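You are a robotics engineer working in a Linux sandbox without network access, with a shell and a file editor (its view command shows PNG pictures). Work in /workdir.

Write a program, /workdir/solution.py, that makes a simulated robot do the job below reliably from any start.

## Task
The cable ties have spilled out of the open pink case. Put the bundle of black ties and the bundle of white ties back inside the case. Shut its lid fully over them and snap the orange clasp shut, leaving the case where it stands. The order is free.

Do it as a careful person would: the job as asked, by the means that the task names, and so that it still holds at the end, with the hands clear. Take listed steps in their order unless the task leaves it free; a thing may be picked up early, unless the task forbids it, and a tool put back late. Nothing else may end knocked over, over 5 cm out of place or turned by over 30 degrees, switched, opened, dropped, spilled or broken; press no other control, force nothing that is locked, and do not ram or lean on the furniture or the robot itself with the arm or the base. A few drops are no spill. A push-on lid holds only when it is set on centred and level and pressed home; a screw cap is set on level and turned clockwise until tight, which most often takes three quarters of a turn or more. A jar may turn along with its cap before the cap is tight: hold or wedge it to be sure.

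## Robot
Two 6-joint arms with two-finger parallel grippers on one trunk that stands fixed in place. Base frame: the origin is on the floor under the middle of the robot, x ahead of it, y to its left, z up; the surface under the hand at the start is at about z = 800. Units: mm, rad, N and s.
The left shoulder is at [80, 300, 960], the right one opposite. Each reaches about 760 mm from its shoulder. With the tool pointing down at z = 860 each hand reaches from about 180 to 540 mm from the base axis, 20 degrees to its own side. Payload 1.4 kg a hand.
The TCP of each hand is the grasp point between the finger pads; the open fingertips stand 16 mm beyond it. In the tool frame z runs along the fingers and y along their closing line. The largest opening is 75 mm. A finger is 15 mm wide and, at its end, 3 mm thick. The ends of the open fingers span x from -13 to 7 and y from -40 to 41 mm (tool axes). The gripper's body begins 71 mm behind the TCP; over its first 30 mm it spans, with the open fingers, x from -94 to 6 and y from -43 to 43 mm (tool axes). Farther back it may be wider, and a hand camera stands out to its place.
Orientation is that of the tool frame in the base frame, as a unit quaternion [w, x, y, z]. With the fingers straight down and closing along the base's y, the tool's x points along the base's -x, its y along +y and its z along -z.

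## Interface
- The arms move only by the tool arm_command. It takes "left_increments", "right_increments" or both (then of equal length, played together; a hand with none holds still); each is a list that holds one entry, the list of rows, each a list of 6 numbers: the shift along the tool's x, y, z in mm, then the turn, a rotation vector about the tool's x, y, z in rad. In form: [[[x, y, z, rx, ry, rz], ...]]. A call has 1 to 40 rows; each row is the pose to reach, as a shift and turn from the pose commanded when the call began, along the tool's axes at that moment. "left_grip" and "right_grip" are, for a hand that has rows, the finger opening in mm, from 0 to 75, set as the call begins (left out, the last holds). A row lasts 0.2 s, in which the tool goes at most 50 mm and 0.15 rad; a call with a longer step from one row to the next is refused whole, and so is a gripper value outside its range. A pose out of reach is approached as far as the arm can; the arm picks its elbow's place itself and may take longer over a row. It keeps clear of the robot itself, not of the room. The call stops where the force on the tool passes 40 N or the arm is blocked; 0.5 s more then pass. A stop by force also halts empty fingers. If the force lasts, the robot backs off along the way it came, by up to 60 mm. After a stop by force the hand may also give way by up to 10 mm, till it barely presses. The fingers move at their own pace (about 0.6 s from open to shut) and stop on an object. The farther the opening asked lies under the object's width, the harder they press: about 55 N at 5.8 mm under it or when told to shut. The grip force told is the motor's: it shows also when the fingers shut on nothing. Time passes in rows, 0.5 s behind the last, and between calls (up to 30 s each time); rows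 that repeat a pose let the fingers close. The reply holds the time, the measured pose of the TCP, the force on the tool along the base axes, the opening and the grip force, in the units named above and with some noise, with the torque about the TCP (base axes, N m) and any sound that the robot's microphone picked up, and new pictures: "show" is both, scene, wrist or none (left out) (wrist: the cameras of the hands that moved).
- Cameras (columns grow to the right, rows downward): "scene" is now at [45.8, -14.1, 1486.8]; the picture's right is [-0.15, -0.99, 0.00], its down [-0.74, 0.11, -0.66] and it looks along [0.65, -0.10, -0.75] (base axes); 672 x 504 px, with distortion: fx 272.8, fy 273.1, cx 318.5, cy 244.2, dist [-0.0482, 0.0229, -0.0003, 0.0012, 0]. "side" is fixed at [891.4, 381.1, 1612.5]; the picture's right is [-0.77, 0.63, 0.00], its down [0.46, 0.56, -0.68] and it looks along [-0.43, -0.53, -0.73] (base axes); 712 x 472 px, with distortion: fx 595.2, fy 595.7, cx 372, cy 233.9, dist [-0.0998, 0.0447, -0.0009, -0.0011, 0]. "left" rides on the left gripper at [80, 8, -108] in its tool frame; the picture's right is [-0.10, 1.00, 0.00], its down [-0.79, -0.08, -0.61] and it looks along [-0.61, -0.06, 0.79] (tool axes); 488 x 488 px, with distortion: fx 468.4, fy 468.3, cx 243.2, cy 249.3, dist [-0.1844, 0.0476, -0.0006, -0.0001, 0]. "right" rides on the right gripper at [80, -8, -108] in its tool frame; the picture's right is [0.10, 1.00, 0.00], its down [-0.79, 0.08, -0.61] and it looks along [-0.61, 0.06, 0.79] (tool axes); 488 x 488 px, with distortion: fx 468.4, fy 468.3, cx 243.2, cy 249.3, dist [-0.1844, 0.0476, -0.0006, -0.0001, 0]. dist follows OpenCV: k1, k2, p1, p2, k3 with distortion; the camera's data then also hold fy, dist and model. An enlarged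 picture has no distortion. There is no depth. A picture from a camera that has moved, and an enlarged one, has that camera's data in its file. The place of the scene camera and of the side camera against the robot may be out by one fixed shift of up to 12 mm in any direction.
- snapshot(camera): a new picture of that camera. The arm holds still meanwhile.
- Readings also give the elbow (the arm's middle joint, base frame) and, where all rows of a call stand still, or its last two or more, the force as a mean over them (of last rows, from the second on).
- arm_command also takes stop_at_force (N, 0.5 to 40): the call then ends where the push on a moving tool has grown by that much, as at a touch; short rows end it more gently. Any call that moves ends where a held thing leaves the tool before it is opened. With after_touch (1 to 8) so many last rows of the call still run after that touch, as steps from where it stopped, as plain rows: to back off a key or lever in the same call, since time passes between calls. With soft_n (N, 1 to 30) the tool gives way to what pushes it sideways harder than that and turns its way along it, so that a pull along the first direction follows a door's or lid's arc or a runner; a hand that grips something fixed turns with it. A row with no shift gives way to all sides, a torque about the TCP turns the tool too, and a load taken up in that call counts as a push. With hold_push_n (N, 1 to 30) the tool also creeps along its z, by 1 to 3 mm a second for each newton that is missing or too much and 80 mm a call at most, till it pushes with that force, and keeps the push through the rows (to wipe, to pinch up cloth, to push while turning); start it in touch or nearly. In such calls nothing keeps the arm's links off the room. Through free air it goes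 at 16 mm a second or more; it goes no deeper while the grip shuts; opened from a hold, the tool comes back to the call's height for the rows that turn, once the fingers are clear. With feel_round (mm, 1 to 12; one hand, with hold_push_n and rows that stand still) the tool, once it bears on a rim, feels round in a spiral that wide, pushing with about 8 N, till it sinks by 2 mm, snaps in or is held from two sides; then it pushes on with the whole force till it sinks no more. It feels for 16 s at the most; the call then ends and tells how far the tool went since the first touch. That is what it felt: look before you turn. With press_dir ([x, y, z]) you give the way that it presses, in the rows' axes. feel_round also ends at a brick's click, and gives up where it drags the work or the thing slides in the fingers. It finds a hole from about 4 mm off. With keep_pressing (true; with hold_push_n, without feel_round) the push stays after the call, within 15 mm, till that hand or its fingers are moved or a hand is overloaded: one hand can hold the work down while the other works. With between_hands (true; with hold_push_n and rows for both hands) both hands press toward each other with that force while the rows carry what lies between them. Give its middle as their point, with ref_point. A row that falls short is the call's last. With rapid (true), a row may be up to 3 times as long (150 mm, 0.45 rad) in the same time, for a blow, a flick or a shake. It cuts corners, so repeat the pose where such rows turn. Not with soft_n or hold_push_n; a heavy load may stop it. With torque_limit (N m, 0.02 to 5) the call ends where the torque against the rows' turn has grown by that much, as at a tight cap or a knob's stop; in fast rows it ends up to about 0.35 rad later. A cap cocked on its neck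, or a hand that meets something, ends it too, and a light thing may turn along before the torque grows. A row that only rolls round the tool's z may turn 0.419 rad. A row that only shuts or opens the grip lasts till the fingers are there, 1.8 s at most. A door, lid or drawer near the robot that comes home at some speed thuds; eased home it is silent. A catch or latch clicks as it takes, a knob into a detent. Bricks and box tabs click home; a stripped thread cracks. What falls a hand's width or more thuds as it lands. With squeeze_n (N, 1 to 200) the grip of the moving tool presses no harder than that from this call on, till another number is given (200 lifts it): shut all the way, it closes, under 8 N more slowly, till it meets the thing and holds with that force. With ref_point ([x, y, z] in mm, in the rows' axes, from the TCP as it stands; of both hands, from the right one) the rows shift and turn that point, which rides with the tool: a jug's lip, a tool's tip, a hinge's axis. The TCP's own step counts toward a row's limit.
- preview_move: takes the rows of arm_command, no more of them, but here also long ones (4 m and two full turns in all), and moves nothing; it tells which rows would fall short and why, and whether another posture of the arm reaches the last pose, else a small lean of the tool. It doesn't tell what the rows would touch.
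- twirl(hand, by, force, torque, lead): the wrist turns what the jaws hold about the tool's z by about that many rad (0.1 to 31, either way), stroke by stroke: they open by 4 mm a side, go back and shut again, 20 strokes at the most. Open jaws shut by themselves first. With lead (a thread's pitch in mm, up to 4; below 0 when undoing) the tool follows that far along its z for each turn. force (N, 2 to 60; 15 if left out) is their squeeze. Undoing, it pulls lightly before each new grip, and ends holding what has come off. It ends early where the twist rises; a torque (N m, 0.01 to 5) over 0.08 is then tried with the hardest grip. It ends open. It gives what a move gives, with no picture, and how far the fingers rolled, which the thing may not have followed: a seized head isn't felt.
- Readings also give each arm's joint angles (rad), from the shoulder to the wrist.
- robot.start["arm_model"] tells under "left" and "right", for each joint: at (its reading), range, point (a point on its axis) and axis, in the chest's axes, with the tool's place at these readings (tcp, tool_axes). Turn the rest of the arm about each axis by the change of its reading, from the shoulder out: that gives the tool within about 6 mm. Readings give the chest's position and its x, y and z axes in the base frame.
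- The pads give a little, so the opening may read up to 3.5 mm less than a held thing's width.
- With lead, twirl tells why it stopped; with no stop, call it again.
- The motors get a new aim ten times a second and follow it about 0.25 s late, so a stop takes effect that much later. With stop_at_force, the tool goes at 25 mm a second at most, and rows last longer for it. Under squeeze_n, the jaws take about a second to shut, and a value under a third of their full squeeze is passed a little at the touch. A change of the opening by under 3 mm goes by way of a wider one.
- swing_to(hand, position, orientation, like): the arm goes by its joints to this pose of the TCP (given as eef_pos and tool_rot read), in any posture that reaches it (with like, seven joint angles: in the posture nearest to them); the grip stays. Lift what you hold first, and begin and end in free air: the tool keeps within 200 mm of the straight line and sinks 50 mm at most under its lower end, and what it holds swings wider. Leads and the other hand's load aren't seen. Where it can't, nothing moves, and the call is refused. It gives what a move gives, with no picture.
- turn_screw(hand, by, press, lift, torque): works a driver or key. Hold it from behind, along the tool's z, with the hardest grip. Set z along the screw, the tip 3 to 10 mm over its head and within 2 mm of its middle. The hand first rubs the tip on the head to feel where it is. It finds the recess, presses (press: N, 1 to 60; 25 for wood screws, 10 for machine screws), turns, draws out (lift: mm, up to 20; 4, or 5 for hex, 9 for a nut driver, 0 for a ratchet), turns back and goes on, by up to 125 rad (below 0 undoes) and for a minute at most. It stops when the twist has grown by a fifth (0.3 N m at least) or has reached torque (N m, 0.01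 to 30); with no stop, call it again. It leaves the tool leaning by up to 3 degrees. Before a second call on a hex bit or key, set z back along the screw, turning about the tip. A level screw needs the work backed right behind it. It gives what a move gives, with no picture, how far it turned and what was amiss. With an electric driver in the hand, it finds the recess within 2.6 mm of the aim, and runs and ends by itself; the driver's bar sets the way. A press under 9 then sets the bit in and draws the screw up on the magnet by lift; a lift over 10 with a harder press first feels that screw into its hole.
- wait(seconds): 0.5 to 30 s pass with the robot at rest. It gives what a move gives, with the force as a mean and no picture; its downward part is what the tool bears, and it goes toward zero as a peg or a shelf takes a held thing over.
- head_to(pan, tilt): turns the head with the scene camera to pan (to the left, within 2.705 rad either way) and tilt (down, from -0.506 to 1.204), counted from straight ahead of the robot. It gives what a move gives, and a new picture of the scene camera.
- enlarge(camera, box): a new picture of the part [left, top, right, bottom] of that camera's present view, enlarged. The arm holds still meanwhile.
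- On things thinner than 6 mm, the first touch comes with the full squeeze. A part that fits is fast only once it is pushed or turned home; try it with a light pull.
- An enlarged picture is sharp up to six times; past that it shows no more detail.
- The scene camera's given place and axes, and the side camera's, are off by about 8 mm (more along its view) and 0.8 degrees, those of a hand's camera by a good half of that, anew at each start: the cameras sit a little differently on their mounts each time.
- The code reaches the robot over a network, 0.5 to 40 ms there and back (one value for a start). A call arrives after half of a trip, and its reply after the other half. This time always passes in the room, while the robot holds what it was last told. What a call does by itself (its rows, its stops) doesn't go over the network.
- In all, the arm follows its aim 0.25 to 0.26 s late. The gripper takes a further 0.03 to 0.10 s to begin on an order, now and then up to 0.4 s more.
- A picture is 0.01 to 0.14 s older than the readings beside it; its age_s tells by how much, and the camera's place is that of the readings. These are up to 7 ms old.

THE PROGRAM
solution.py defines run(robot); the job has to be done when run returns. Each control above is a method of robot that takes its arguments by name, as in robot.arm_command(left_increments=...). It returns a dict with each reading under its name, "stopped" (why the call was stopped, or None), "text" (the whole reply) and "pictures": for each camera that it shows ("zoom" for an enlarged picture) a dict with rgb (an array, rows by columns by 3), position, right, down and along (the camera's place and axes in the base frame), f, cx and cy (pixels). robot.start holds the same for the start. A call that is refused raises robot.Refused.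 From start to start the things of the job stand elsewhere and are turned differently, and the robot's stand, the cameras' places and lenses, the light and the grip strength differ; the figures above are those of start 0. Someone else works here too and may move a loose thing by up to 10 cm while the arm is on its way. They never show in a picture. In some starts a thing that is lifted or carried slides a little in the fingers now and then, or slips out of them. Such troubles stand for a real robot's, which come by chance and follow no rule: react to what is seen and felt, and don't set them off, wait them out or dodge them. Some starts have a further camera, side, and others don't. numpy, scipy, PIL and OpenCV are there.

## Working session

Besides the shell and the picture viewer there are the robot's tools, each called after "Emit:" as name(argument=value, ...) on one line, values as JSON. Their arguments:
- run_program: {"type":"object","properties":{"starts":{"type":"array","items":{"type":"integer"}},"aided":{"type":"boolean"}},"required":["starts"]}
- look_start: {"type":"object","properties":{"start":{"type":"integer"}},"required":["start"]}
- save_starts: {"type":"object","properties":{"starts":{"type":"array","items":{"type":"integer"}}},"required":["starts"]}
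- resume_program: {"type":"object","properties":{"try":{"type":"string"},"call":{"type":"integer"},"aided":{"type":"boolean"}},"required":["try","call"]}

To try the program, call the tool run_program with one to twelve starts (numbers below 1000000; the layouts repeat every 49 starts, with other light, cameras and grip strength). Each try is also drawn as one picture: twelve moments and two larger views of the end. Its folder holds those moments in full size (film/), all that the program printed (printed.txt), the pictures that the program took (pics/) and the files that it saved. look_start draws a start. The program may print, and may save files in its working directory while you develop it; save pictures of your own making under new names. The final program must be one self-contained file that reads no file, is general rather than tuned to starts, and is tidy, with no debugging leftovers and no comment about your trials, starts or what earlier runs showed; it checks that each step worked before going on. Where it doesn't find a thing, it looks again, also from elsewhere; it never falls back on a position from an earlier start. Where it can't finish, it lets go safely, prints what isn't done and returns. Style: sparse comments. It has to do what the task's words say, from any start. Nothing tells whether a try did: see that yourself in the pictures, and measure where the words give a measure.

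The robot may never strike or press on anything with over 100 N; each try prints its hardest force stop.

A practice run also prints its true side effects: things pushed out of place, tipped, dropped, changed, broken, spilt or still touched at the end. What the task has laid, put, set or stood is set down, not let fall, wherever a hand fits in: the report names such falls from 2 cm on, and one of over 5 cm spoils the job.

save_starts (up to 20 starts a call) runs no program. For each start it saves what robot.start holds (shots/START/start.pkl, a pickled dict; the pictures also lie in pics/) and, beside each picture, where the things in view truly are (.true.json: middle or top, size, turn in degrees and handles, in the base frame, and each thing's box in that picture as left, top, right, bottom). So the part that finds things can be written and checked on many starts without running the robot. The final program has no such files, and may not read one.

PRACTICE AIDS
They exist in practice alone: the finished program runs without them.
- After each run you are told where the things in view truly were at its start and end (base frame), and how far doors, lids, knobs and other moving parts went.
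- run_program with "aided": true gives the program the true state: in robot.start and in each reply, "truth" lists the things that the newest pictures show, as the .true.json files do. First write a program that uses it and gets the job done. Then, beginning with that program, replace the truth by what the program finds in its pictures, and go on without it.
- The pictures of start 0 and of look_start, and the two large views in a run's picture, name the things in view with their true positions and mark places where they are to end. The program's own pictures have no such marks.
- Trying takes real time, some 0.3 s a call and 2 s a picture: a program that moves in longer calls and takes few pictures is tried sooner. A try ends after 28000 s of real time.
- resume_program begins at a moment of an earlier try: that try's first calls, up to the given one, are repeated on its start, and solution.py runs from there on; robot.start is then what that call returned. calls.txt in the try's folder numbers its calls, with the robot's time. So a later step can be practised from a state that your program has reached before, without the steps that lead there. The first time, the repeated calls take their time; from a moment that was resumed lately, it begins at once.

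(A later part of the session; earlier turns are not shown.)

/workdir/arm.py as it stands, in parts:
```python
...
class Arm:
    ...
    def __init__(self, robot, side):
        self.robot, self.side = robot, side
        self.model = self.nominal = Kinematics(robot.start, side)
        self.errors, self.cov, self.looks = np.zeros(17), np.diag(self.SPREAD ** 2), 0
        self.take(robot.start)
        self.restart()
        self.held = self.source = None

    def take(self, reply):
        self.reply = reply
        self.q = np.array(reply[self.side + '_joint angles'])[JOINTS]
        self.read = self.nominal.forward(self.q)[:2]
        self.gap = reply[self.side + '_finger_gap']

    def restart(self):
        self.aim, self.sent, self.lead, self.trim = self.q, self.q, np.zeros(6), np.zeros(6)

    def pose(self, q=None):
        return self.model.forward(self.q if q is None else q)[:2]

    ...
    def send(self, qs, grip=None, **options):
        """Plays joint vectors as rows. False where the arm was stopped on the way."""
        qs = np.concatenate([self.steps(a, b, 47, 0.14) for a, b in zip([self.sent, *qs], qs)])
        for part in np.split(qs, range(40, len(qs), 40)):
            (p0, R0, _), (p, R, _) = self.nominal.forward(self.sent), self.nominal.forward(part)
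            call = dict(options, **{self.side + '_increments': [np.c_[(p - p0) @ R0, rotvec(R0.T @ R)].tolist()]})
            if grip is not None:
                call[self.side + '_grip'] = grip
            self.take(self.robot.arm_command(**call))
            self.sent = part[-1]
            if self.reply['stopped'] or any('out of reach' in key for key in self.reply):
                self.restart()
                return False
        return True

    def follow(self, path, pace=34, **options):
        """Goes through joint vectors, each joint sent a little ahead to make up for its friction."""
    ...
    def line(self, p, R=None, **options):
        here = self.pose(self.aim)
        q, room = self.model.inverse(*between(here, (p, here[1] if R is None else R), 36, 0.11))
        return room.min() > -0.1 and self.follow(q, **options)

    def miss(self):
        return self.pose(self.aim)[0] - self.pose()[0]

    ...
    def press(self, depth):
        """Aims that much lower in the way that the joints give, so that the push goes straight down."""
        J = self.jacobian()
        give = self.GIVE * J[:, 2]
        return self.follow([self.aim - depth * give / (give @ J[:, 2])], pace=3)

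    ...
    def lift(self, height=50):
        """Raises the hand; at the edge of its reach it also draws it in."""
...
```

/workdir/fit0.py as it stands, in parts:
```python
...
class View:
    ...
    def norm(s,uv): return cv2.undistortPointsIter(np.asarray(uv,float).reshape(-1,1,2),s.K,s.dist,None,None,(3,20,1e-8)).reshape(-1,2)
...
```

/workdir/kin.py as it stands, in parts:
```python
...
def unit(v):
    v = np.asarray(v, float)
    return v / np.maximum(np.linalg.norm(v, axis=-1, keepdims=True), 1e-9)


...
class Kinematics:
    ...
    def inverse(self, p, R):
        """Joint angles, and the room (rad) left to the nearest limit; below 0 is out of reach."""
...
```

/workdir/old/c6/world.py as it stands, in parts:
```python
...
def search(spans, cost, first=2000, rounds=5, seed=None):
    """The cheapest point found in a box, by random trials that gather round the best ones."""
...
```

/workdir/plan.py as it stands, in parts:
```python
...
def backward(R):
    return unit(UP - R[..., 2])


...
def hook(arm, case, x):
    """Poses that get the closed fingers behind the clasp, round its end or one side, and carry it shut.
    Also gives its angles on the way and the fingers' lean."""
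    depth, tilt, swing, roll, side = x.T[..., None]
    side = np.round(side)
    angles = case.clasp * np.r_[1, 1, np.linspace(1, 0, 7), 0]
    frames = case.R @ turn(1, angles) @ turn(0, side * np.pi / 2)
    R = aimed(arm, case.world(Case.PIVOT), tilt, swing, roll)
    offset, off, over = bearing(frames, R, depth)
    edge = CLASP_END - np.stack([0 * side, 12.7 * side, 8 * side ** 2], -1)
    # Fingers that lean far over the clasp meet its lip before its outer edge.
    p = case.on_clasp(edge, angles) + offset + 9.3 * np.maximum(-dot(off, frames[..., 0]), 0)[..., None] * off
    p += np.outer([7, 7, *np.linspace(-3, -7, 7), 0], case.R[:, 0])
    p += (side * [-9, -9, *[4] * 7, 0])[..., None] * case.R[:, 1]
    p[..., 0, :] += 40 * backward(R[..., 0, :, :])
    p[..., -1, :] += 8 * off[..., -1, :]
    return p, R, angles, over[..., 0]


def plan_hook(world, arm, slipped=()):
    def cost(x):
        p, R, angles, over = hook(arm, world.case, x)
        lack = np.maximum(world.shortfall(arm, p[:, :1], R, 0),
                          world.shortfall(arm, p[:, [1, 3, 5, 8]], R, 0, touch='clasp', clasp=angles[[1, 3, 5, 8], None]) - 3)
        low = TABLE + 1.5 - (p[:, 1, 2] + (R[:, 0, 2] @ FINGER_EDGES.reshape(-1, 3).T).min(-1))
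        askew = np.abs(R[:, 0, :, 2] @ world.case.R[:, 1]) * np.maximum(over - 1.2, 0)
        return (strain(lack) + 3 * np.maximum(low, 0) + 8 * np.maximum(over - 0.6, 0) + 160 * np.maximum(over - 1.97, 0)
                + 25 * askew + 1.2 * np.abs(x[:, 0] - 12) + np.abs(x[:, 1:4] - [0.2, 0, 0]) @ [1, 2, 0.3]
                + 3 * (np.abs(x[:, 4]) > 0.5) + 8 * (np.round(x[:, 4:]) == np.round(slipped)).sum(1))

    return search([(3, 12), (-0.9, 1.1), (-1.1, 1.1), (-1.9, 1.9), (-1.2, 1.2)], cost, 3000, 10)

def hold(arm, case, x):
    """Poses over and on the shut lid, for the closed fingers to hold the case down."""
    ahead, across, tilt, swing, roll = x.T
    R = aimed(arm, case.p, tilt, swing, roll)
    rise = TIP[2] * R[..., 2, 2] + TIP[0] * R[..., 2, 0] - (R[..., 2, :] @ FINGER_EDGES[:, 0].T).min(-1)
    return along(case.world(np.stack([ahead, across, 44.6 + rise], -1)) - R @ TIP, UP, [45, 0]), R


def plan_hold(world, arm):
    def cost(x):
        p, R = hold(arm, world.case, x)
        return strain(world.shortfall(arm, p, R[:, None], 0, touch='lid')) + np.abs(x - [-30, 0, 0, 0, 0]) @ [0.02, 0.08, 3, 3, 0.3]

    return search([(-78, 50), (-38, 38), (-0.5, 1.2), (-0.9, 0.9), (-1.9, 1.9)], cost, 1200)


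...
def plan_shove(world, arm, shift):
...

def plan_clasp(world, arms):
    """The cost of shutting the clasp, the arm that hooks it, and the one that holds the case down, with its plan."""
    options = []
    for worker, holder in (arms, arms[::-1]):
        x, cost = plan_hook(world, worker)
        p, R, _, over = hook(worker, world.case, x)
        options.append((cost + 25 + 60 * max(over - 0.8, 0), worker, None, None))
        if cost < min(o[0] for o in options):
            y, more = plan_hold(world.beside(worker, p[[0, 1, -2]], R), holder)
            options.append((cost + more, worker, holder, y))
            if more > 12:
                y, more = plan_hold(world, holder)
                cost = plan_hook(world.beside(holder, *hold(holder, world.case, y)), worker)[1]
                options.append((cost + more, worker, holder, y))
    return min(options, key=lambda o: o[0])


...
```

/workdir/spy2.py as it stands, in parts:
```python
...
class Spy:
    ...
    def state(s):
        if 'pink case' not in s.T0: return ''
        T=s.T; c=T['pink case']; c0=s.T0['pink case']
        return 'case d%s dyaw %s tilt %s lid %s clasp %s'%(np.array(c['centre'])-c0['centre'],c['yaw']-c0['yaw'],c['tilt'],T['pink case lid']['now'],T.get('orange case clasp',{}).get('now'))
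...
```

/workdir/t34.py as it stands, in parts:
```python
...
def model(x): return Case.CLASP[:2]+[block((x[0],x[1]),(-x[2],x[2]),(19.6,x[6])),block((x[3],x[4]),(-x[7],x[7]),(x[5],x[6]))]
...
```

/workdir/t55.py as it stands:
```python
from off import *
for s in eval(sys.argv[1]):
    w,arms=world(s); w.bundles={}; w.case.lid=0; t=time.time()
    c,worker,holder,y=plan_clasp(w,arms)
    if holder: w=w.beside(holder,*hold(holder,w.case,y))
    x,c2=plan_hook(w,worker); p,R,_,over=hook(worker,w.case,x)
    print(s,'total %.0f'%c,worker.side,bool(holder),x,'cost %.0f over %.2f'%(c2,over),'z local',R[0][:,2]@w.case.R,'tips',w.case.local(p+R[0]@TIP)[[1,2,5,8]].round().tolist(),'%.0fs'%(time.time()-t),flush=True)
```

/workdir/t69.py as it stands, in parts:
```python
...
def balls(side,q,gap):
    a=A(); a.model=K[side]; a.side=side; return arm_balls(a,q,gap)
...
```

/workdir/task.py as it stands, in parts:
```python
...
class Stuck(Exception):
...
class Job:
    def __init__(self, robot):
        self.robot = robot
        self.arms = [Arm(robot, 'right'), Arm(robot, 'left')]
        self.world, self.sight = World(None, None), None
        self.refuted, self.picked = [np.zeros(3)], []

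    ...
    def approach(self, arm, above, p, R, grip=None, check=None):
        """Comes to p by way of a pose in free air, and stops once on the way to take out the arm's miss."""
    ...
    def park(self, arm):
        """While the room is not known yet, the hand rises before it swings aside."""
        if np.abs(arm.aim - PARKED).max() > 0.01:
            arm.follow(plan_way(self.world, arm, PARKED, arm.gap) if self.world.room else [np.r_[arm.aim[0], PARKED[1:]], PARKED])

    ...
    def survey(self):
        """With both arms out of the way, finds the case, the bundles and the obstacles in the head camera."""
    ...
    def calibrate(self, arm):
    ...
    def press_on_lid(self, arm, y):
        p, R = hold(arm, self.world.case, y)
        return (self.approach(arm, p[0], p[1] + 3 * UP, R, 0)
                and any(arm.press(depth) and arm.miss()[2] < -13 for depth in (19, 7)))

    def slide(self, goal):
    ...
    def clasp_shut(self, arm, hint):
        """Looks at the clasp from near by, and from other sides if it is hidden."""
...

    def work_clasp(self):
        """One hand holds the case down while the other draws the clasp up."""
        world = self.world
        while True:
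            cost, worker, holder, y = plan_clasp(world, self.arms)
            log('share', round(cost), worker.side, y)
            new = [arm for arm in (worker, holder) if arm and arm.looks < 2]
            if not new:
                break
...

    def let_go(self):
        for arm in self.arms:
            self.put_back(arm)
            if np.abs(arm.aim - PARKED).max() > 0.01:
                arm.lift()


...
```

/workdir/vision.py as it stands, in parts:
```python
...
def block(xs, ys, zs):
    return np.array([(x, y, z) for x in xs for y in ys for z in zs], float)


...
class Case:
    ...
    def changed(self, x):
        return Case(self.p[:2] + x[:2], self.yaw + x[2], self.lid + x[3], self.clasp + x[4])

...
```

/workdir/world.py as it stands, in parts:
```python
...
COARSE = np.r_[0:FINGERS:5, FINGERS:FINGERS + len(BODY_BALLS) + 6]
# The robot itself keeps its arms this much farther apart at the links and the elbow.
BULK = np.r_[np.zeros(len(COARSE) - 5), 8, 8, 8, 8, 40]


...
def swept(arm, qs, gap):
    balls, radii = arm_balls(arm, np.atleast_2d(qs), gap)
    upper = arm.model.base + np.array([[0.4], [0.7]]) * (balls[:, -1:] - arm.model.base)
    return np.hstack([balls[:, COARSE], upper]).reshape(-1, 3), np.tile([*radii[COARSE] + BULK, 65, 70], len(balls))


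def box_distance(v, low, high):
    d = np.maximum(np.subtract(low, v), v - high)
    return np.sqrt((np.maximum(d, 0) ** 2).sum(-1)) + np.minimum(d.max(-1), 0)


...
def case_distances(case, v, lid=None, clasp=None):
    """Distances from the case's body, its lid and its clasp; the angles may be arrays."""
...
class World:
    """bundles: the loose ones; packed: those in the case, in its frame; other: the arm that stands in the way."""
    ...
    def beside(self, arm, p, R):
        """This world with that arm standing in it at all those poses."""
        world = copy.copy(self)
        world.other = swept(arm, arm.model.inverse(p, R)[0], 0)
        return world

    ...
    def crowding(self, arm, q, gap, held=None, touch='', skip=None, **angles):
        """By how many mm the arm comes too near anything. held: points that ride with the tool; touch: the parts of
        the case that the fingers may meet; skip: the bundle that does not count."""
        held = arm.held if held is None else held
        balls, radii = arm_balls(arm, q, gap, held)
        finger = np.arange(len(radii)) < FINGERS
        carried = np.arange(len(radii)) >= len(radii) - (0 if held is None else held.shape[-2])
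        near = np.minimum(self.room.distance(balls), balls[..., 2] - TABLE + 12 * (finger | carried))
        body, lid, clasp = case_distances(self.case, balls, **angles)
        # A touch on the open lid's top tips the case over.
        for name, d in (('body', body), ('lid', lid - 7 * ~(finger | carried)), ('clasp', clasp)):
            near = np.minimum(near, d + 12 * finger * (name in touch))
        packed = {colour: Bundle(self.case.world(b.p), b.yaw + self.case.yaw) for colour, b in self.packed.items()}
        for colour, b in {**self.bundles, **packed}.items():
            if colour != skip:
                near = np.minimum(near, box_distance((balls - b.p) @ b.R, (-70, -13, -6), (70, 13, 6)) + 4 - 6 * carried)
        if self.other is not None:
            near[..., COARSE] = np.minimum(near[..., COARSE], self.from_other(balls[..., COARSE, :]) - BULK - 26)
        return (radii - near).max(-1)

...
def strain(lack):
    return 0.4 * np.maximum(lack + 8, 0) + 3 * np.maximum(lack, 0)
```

```bash
cd /workdir && python3 - <<'E'
import re
def sub(f,a,b):
    s=open(f).read(); assert s.count(a)==1,(f,a,s.count(a)); open(f,'w').write(s.replace(a,b))
sub('world.py',"""# The robot itself keeps its arms this much farther apart at the links and the elbow.
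BULK = np.r_[np.zeros(len(COARSE) - 5), 8, 8, 8, 8, 40]
""","""# The robot itself keeps its arms this much farther apart at the wrist, the links and the elbow.
BULK = np.r_[np.zeros(len(COARSE) - 9), 25, 0, 0, 0, 28, 23, 16, 16, 40]
# The left half of the robot's beam, mast and shoulder mount.
TRUNK = [((-200, -1, 0), (178, 420, 890)), ((-35, -1, 0), (35, 35, 1600)), ((10, 230, 0), (120, 370, 1000))]
""")
sub('world.py',"65, 70], len(balls))","73, 78], len(balls))")
sub('world.py',"""        body, lid, clasp = case_distances(self.case, balls, **angles)
""","""        close = balls[..., 0] < 260
        near[close] = np.min([near[close], *[box_distance(np.abs(balls[close]), *box) for box in TRUNK]], 0)
        body, lid, clasp = case_distances(self.case, balls, **angles)
""")
sub('arm.py',"""        self.held = self.source = None

""","""        self.held = self.source = self.mate = None

""")
sub('arm.py',"""            if self.reply['stopped'] or any(""","""            if self.reply['stopped']:
                self.mate.take(self.reply)
                self.mate.restart()
            if self.reply['stopped'] or any(""")
sub('arm.py',"""        \"\"\"Aims that much lower in the way that the joints give, so that the push goes straight down.\"\"\"""","""        \"\"\"Aims that much farther in the way that the joints give, so that the push goes straight down.\"\"\"""")
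sub('arm.py',"give / (give @ J[:, 2])]","give / np.linalg.norm(give @ J)]")
sub('plan.py',"""    depth, tilt, swing, roll, side = x.T[..., None]
""","""    depth, tilt, swing, roll, side, spare = x.T[..., None]
""")
sub('plan.py',"""    p += np.outer([7, 7, *np.linspace(-3, -7, 7), 0], case.R[:, 0])
""","""    p += np.outer([0, 0, *np.linspace(-3, -7, 7), 0], case.R[:, 0])
    p[..., :2, :] += (spare + depth * np.maximum(-R[..., 2] @ case.R[:, 0], 0))[..., None] * case.R[:, 0]
""")
sub('plan.py',"""        return (strain(lack) + 3 * np.maximum(low, 0) + 8 * np.maximum(over - 0.6, 0) + 160 * np.maximum(over - 1.97, 0)
                + 25 * askew + 1.2 * np.abs(x[:, 0] - 12) + np.abs(x[:, 1:4] - [0.2, 0, 0]) @ [1, 2, 0.3]
                + 3 * (np.abs(x[:, 4]) > 0.5) + 8 * (np.round(x[:, 4:]) == np.round(slipped)).sum(1))

    return search([(3, 12), (-0.9, 1.1), (-1.1, 1.1), (-1.9, 1.9), (-1.2, 1.2)], cost, 3000, 10)""",
"""        # Fingers that point at the case push with their tips, too near the pivot.
        pointing = np.maximum(-R[:, 0, :, 2] @ world.case.R[:, 0] - 0.25, 0)
        return (strain(lack) + 3 * np.maximum(low, 0) + 8 * np.maximum(over - 0.8, 0) + 160 * np.maximum(over - 1.97, 0)
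                + 25 * askew + 7 * pointing + np.abs(x - [12, 0.2, 0, 0, 0, 11]) @ [1.2, 1, 2, 0.3, 0, 0.4]
                + 3 * (np.abs(x[:, 4]) > 0.5) + 8 * (np.round(x[:, 4:5]) == np.round(slipped)).sum(1))

    return search([(3, 12), (-0.9, 1.1), (-1.1, 1.1), (-1.9, 1.9), (-1.2, 1.2), (7, 11)], cost, 3000, 10)""")
s=open('plan.py').read()
i=s.index('def plan_clasp')
s=s[:i]+'''def plan_clasp(world, arms, tried=()):
    """The cost of shutting the clasp, the arm that hooks it, and the one that holds the case down, with its plan."""
    options = []
    for worker, holder in (arms, arms[::-1]):
        x, cost = plan_hook(world, worker)
        p, R, _, over = hook(worker, world.case, x)
        toll = 12 * tried.count(worker)
        options.append((toll + cost + 25 + 60 * max(over - 0.8, 0), worker, None, None))
        if toll + cost < min(o[0] for o in options):
            y, more = plan_hold(world.beside(worker, p[[0, 1, -2]], R), holder)
            options.append((toll + cost + more, worker, holder, y))
            if more > 12:
                y, more = plan_hold(world, holder)
                cost = plan_hook(world.beside(holder, *hold(holder, world.case, y)), worker)[1]
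                options.append((toll + cost + more, worker, holder, y))
    return min(options, key=lambda o: o[0])


def plan_shift(world, arms, tried):
    """The least pull on the case, beside its clasp, that brings the clasp well within reach and can be undone."""
    home, best = world.case, (plan_clasp(world, arms, tried)[0], np.zeros(3))
    for distance in (25, 45):
        toll = 10 + 0.3 * distance
        for across in (-36, 36):
            shift = distance * home.R @ unit([-96.5, across, 0])
            moved = World(world.room, home.changed([*shift[:2], 0, 0, 0]))
            rim = [world.room.distance(c.world(block((-95, 0, 95), (-55, 55), (8,)))).min() for c in (moved.case, home)]
            if toll + 18 < best[0] and rim[0] > min(rim[1], 12) - 1:
                pull, push = [min(plan_shove(w, arm, s)[1] for arm in arms) for w, s in ((world, shift), (moved, -shift))]
                if push < 45:
                    best = min(best, (toll + 0.5 * pull + plan_clasp(moved, arms)[0], shift), key=lambda o: o[0])
    return best[1]
'''
open('plan.py','w').write(s)
sub('task.py',"""        self.world, self.sight = World""","""        self.arms[0].mate, self.arms[1].mate = self.arms[::-1]
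        self.world, self.sight = World""")
sub('task.py',"""any(arm.press(depth) and arm.miss()[2] < -13 for depth in (19, 7)))""","""any(arm.press(depth) and np.linalg.norm(arm.miss()) > 15 for depth in (23, 8)))""")
s=open('task.py').read()
i=s.index('    def work_clasp'); j=s.index('    def let_go')
s=s[:i]+'''    def work_clasp(self, tried):
        """One hand holds the case down while the other draws the clasp up."""
        world = self.world
        while True:
            cost, worker, holder, y = plan_clasp(world, self.arms, tried)
            log('share', round(cost), worker.side, y)
            new = [arm for arm in (worker, holder) if arm and arm.looks < 2]
            if not new:
                break
            for arm in new:
                self.calibrate(arm)
        tried.append(worker)
        R = hook(worker, world.case, plan_hook(world, worker)[0])[1]
        if holder:
            if not self.press_on_lid(holder, y):
                holder.lift()
                return
            world.other = swept(holder, holder.q, 0)
        place, before, side, slipped = world.case.p, np.inf, 0, []
        for _ in range(7):
            # The last stroke starts from nearly shut, and so presses the clasp home.
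            if self.clasp_shut(worker, R[0]) and before < 0.25:
                break
            if world.case.clasp > before - 0.15:
                slipped.append(side)
            sliding = np.linalg.norm(world.case.p - place) > 20 and world.case.clasp > 0.3
            if len(slipped) > 2 or sliding or holder and np.linalg.norm(holder.miss()) < 5:
                break
            x, cost = plan_hook(world, worker, slipped)
            before, side = world.case.clasp, x[4]
            p, R, _, over = hook(worker, world.case, x)
            log('hook', x, round(cost), over)
            if self.approach(worker, p[0], p[1], R[0], 0):
                worker.trim = np.zeros(6)
                if worker.follow(worker.model.inverse(p[2:], R)[0], pace=3):
                    world.case.clasp = 0.0
            worker.line(worker.pose()[0] + 40 * backward(R[0]))
        self.park(worker)
        world.other = None
        if holder:
            holder.lift()

    def shut_clasp(self):
        """Where no arm reaches round the clasp, the case is drawn nearer for it and put back afterwards."""
        world, tried, leeway = self.world, [], 20
        home = world.case.p
        for _ in range(4):
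            shift = plan_shift(world, self.arms, tried)
            if shift.any():
                tried, leeway = [], 0
                self.slide(world.case.p + shift)
            self.work_clasp(tried)
            self.survey()
            log('clasp in survey', np.degrees(world.case.clasp), SPY[0].state())
            if world.case.clasp < 0.06:
                break
        if np.linalg.norm(world.case.p - home) > leeway:
            self.slide(home)
        if world.case.clasp > 0.06 or world.case.lid > 0.04:
            raise Stuck('the clasp is not shut over the lid')

'''+s[j:]
open('task.py','w').write(s)
E
export OMP_NUM_THREADS=1; (python3 t55.py "ALL[0::2]" > v/a.txt 2>&1 & python3 t55.py "ALL[1::2]" > v/b.txt 2>&1; wait); cat v/a.txt v/b.txt | sort -n | cut -c1-150
```

```text
0 total 47 right True [ 3.78  0.66 -0.41 -0.03  0.59  8.13] cost 44 over 1.97 z local [ 0.67  0.17 -0.73] tips [[131.0, -29.0, 9.0], [120.0, -16.0, 9.
1 total 10 right True [12.    1.05  0.34  1.02  1.2   9.66] cost 8 over 0.72 z local [ 0.23  0.85 -0.47] tips [[139.0, -14.0, 6.0], [127.0, -1.0, 6.0]
2 total 6 left True [12.    1.06 -0.13  1.46 -0.33 11.  ] cost 4 over 0.80 z local [-0.35  0.8  -0.48] tips [[147.0, 8.0, 5.0], [129.0, 8.0, 5.0], [12
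3 total 6 right True [11.96  0.22  0.54  0.89 -0.19 10.89] cost 5 over 0.96 z local [-0.23  0.5  -0.84] tips [[147.0, 3.0, 4.0], [130.0, 3.0, 4.0], [1
4 total 7 left True [12.    0.61 -0.03  1.87 -0.45 11.  ] cost 5 over 0.80 z local [-0.51  0.26 -0.82] tips [[148.0, 3.0, 4.0], [128.0, 3.0, 4.0], [11
5 total 12 right True [12.    0.89 -0.77  1.63  0.55  8.24] cost 9 over 0.77 z local [ 0.37  0.81 -0.45] tips [[138.0, -15.0, 6.0], [127.0, -2.0, 6.0]
6 total 4 left True [12.    1.07  0.07 -1.36  0.07 11.  ] cost 4 over 0.80 z local [-0.36 -0.8  -0.48] tips [[147.0, -8.0, 5.0], [129.0, -8.0, 5.0], [
7 total 6 left True [12.    0.61  0.01  1.76 -0.42 10.83] cost 5 over 0.84 z local [-0.47  0.32 -0.82] tips [[148.0, 3.0, 4.0], [129.0, 3.0, 4.0], [12
8 total 5 left True [12.    1.1   0.1   1.18 -0.09 10.99] cost 4 over 0.80 z local [-0.36  0.82 -0.45] tips [[147.0, 8.0, 6.0], [129.0, 8.0, 6.0], [12
9 total 10 right True [12.    0.91 -0.32  0.74 -0.09  8.59] cost 8 over 1.05 z local [-0.26  0.77 -0.58] tips [[144.0, 7.0, 6.0], [129.0, 7.0, 6.0], [
10 total 8 left True [12.    0.88 -0.53  1.86  0.4   9.64] cost 6 over 0.79 z local [-0.38  0.74 -0.55] tips [[146.0, 7.0, 5.0], [128.0, 7.0, 5.0], [1
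11 total 7 right True [12.    0.59 -0.02 -1.57  0.04 10.68] cost 5 over 0.80 z local [-0.56 -0.05 -0.83] tips [[146.0, -4.0, 5.0], [126.0, -4.0, 5.0],
12 total 5 left True [12.    0.66 -0.01 -1.72 -0.35 10.84] cost 5 over 0.80 z local [-0.5  -0.36 -0.79] tips [[148.0, -4.0, 4.0], [128.0, -4.0, 4.0], 
13 total 8 left True [12.    1.06  0.05 -1.29 -0.98 11.  ] cost 7 over 0.70 z local [ 0.13 -0.86 -0.49] tips [[139.0, 14.0, 5.0], [125.0, 1.0, 5.0], [
14 total 5 left True [12.    0.77 -0.19  1.86 -0.29 11.  ] cost 5 over 0.80 z local [-0.44  0.56 -0.71] tips [[148.0, 4.0, 4.0], [128.0, 4.0, 4.0], [1
15 total 20 right True [12.    0.25 -0.45  0.11  0.06  9.63] cost 17 over 1.81 z local [ 0.33  0.36 -0.87] tips [[151.0, -5.0, 7.0], [138.0, -5.0, 7.0
16 total 7 right True [12.    0.58 -0.   -1.9  -0.44 11.  ] cost 5 over 0.81 z local [-0.52 -0.17 -0.84] tips [[148.0, -3.0, 4.0], [128.0, -3.0, 4.0],
17 total 7 left True [12.    0.96 -0.27 -1.19  0.26 10.87] cost 5 over 0.80 z local [-0.39 -0.74 -0.55] tips [[147.0, -7.0, 5.0], [129.0, -7.0, 5.0], 
19 total 6 left True [11.99  1.1  -0.2  -1.25 -0.39 10.32] cost 5 over 0.78 z local [-0.35 -0.82 -0.44] tips [[146.0, -8.0, 5.0], [128.0, -8.0, 5.0], 
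20 total 7 left True [12.    1.08  0.19 -1.46 -0.4  10.57] cost 5 over 0.80 z local [-0.35 -0.82 -0.46] tips [[146.0, -8.0, 5.0], [129.0, -8.0, 5.0], 
21 total 5 left True [12.    0.81  0.02  0.89 -0.12 10.92] cost 5 over 0.81 z local [-0.48  0.55 -0.69] tips [[146.0, 5.0, 6.0], [126.0, 5.0, 6.0], [1
22 total 5 left True [12.    1.1   0.06  1.42 -0.18 10.9 ] cost 4 over 0.80 z local [-0.33  0.83 -0.45] tips [[146.0, 7.0, 4.0], [129.0, 7.0, 4.0], [1
23 total 53 right True [ 4.57  0.75 -0.31  1.72  0.63  7.57] cost 47 over 1.70 z local [ 0.71 -0.11 -0.7 ] tips [[133.0, -29.0, 11.0], [123.0, -16.0, 
24 total 9 right True [12.    0.62  0.38  0.9   0.32 10.33] cost 8 over 1.21 z local [-0.05  0.65 -0.76] tips [[147.0, 3.0, 4.0], [134.0, 3.0, 4.0], [
25 total 38 right True [ 6.77  0.69 -0.22  1.83  1.1   7.17] cost 36 over 1.67 z local [ 0.65 -0.08 -0.75] tips [[135.0, -29.0, 10.0], [124.0, -16.0, 
26 total 11 right True [11.26  0.58  0.33  0.65  0.88 10.26] cost 10 over 1.18 z local [ 0.3   0.54 -0.79] tips [[142.0, -20.0, 4.0], [128.0, -7.0, 4.
27 total 8 right True [11.74  0.8   0.02  1.9   0.41  9.58] cost 6 over 0.99 z local [-0.16  0.7  -0.69] tips [[145.0, 5.0, 5.0], [131.0, 5.0, 5.0], [
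28 total 8 right True [12.    0.1   0.15  0.3   0.05  9.66] cost 7 over 1.22 z local [-0.17  0.06 -0.98] tips [[145.0, -0.0, 5.0], [131.0, -0.0, 5.0],
29 total 7 right True [12.    0.57  0.03  0.66 -0.25 10.49] cost 6 over 1.12 z local [-0.25  0.47 -0.84] tips [[147.0, 7.0, 6.0], [131.0, 7.0, 6.0], [
30 total 5 left True [12.    1.1   0.07  1.41  0.45  9.6 ] cost 5 over 0.80 z local [-0.33  0.83 -0.45] tips [[145.0, 7.0, 4.0], [129.0, 7.0, 4.0], [1
31 total 9 left True [12.    1.1  -0.26 -0.96 -1.2   8.97] cost 9 over 0.77 z local [ 0.41 -0.8  -0.44] tips [[139.0, 15.0, 6.0], [127.0, 2.0, 6.0], [
32 total 14 right True [12.    0.45 -0.1   0.23 -0.06 11.  ] cost 9 over 1.69 z local [ 0.45  0.01 -0.89] tips [[153.0, 0.0, 9.0], [139.0, 0.0, 9.0], 
33 total 69 right True [ 3.    0.75 -0.47  1.9   0.86  8.96] cost 64 over 1.77 z local [ 0.74 -0.17 -0.65] tips [[134.0, -29.0, 14.0], [122.0, -16.0, 
34 total 6 left True [12.    0.63  0.01  1.81 -0.06 11.  ] cost 5 over 0.80 z local [-0.5   0.31 -0.81] tips [[148.0, 3.0, 4.0], [128.0, 3.0, 4.0], [1
35 total 18 right True [12.    0.13 -0.38 -0.05 -0.92 11.  ] cost 16 over 1.74 z local [ 0.35  0.16 -0.92] tips [[139.0, 31.0, 5.0], [125.0, 18.0, 5.0
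36 total 8 left True [12.    0.83 -0.57  1.82 -0.39 10.91] cost 5 over 0.81 z local [-0.39  0.72 -0.57] tips [[147.0, 7.0, 5.0], [129.0, 7.0, 5.0], [1
37 total 6 left True [12.    0.87  0.02 -1.57  0.34 11.  ] cost 4 over 0.80 z local [-0.42 -0.64 -0.64] tips [[147.0, -5.0, 4.0], [128.0, -5.0, 4.0], 
38 total 6 left True [12.    0.76  0.05 -1.72 -0.29 11.  ] cost 5 over 0.80 z local [-0.45 -0.53 -0.72] tips [[148.0, -4.0, 4.0], [128.0, -4.0, 4.0], 
39 total 7 left True [11.99  1.05 -0.28  1.61 -0.07  9.36] cost 5 over 0.79 z local [-0.34  0.81 -0.48] tips [[145.0, 7.0, 5.0], [128.0, 7.0, 5.0], [1
40 total 99 right False [ 4.64  0.67  0.17 -1.76 -0.6  11.  ] cost 30 over 1.55 z local [ 0.63 -0.02 -0.77] tips [[136.0, 27.0, 10.0], [122.0, 14.0, 1
41 total 5 left True [12.    1.1  -0.23 -1.28  0.37 10.82] cost 4 over 0.79 z local [-0.34 -0.83 -0.44] tips [[146.0, -7.0, 5.0], [128.0, -7.0, 5.0], 
42 total 27 right True [12.    0.67 -0.48 -0.06 -0.06  8.63] cost 23 over 1.78 z local [ 0.25  0.67 -0.7 ] tips [[149.0, 1.0, 7.0], [137.0, 1.0, 7.0],
43 total 101 right False [ 4.03  0.71 -0.05 -1.51 -1.1  10.81] cost 31 over 1.54 z local [ 0.65 -0.03 -0.76] tips [[136.0, 27.0, 11.0], [122.0, 14.0, 
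44 total 49 right True [ 6.93  0.64 -0.49  1.89  0.87  8.71] cost 44 over 1.85 z local [ 0.66 -0.24 -0.71] tips [[136.0, -31.0, 11.0], [124.0, -18.0, 
45 total 7 left True [12.    0.77 -0.01  1.71  0.05 11.  ] cost 4 over 0.81 z local [-0.43  0.54 -0.72] tips [[148.0, 4.0, 4.0], [128.0, 4.0, 4.0], [1
46 total 19 right True [12.    0.13 -0.45  0.06  0.45  7.32] cost 16 over 1.83 z local [ 0.41  0.18 -0.89] tips [[148.0, -1.0, 9.0], [138.0, -1.0, 9.0
47 total 8 left True [12.    1.02 -0.3  -0.97 -0.68 10.5 ] cost 7 over 0.79 z local [ 0.32 -0.81 -0.5 ] tips [[141.0, 15.0, 6.0], [127.0, 2.0, 6.0], [
48 total 6 right True [12.    0.71  0.02 -1.76 -0.3  11.  ] cost 5 over 0.80 z local [-0.47 -0.46 -0.76] tips [[148.0, -4.0, 4.0], [128.0, -4.0, 4.0],
67 total 5 left True [11.91  1.1   0.11  1.42 -0.05  9.03] cost 5 over 0.80 z local [-0.32  0.83 -0.45] tips [[144.0, 7.0, 4.0], [129.0, 7.0, 4.0], [1
```

```bash
cd /workdir && mkdir -p old/c11 && cp kin.py vision.py arm.py world.py plan.py task.py old/c11/ && python3 build.py kin vision arm world plan task spy2 exp10 && python3 -c "import ast;ast.parse(open('solution.py').read())"
```

```text
(no output)
```

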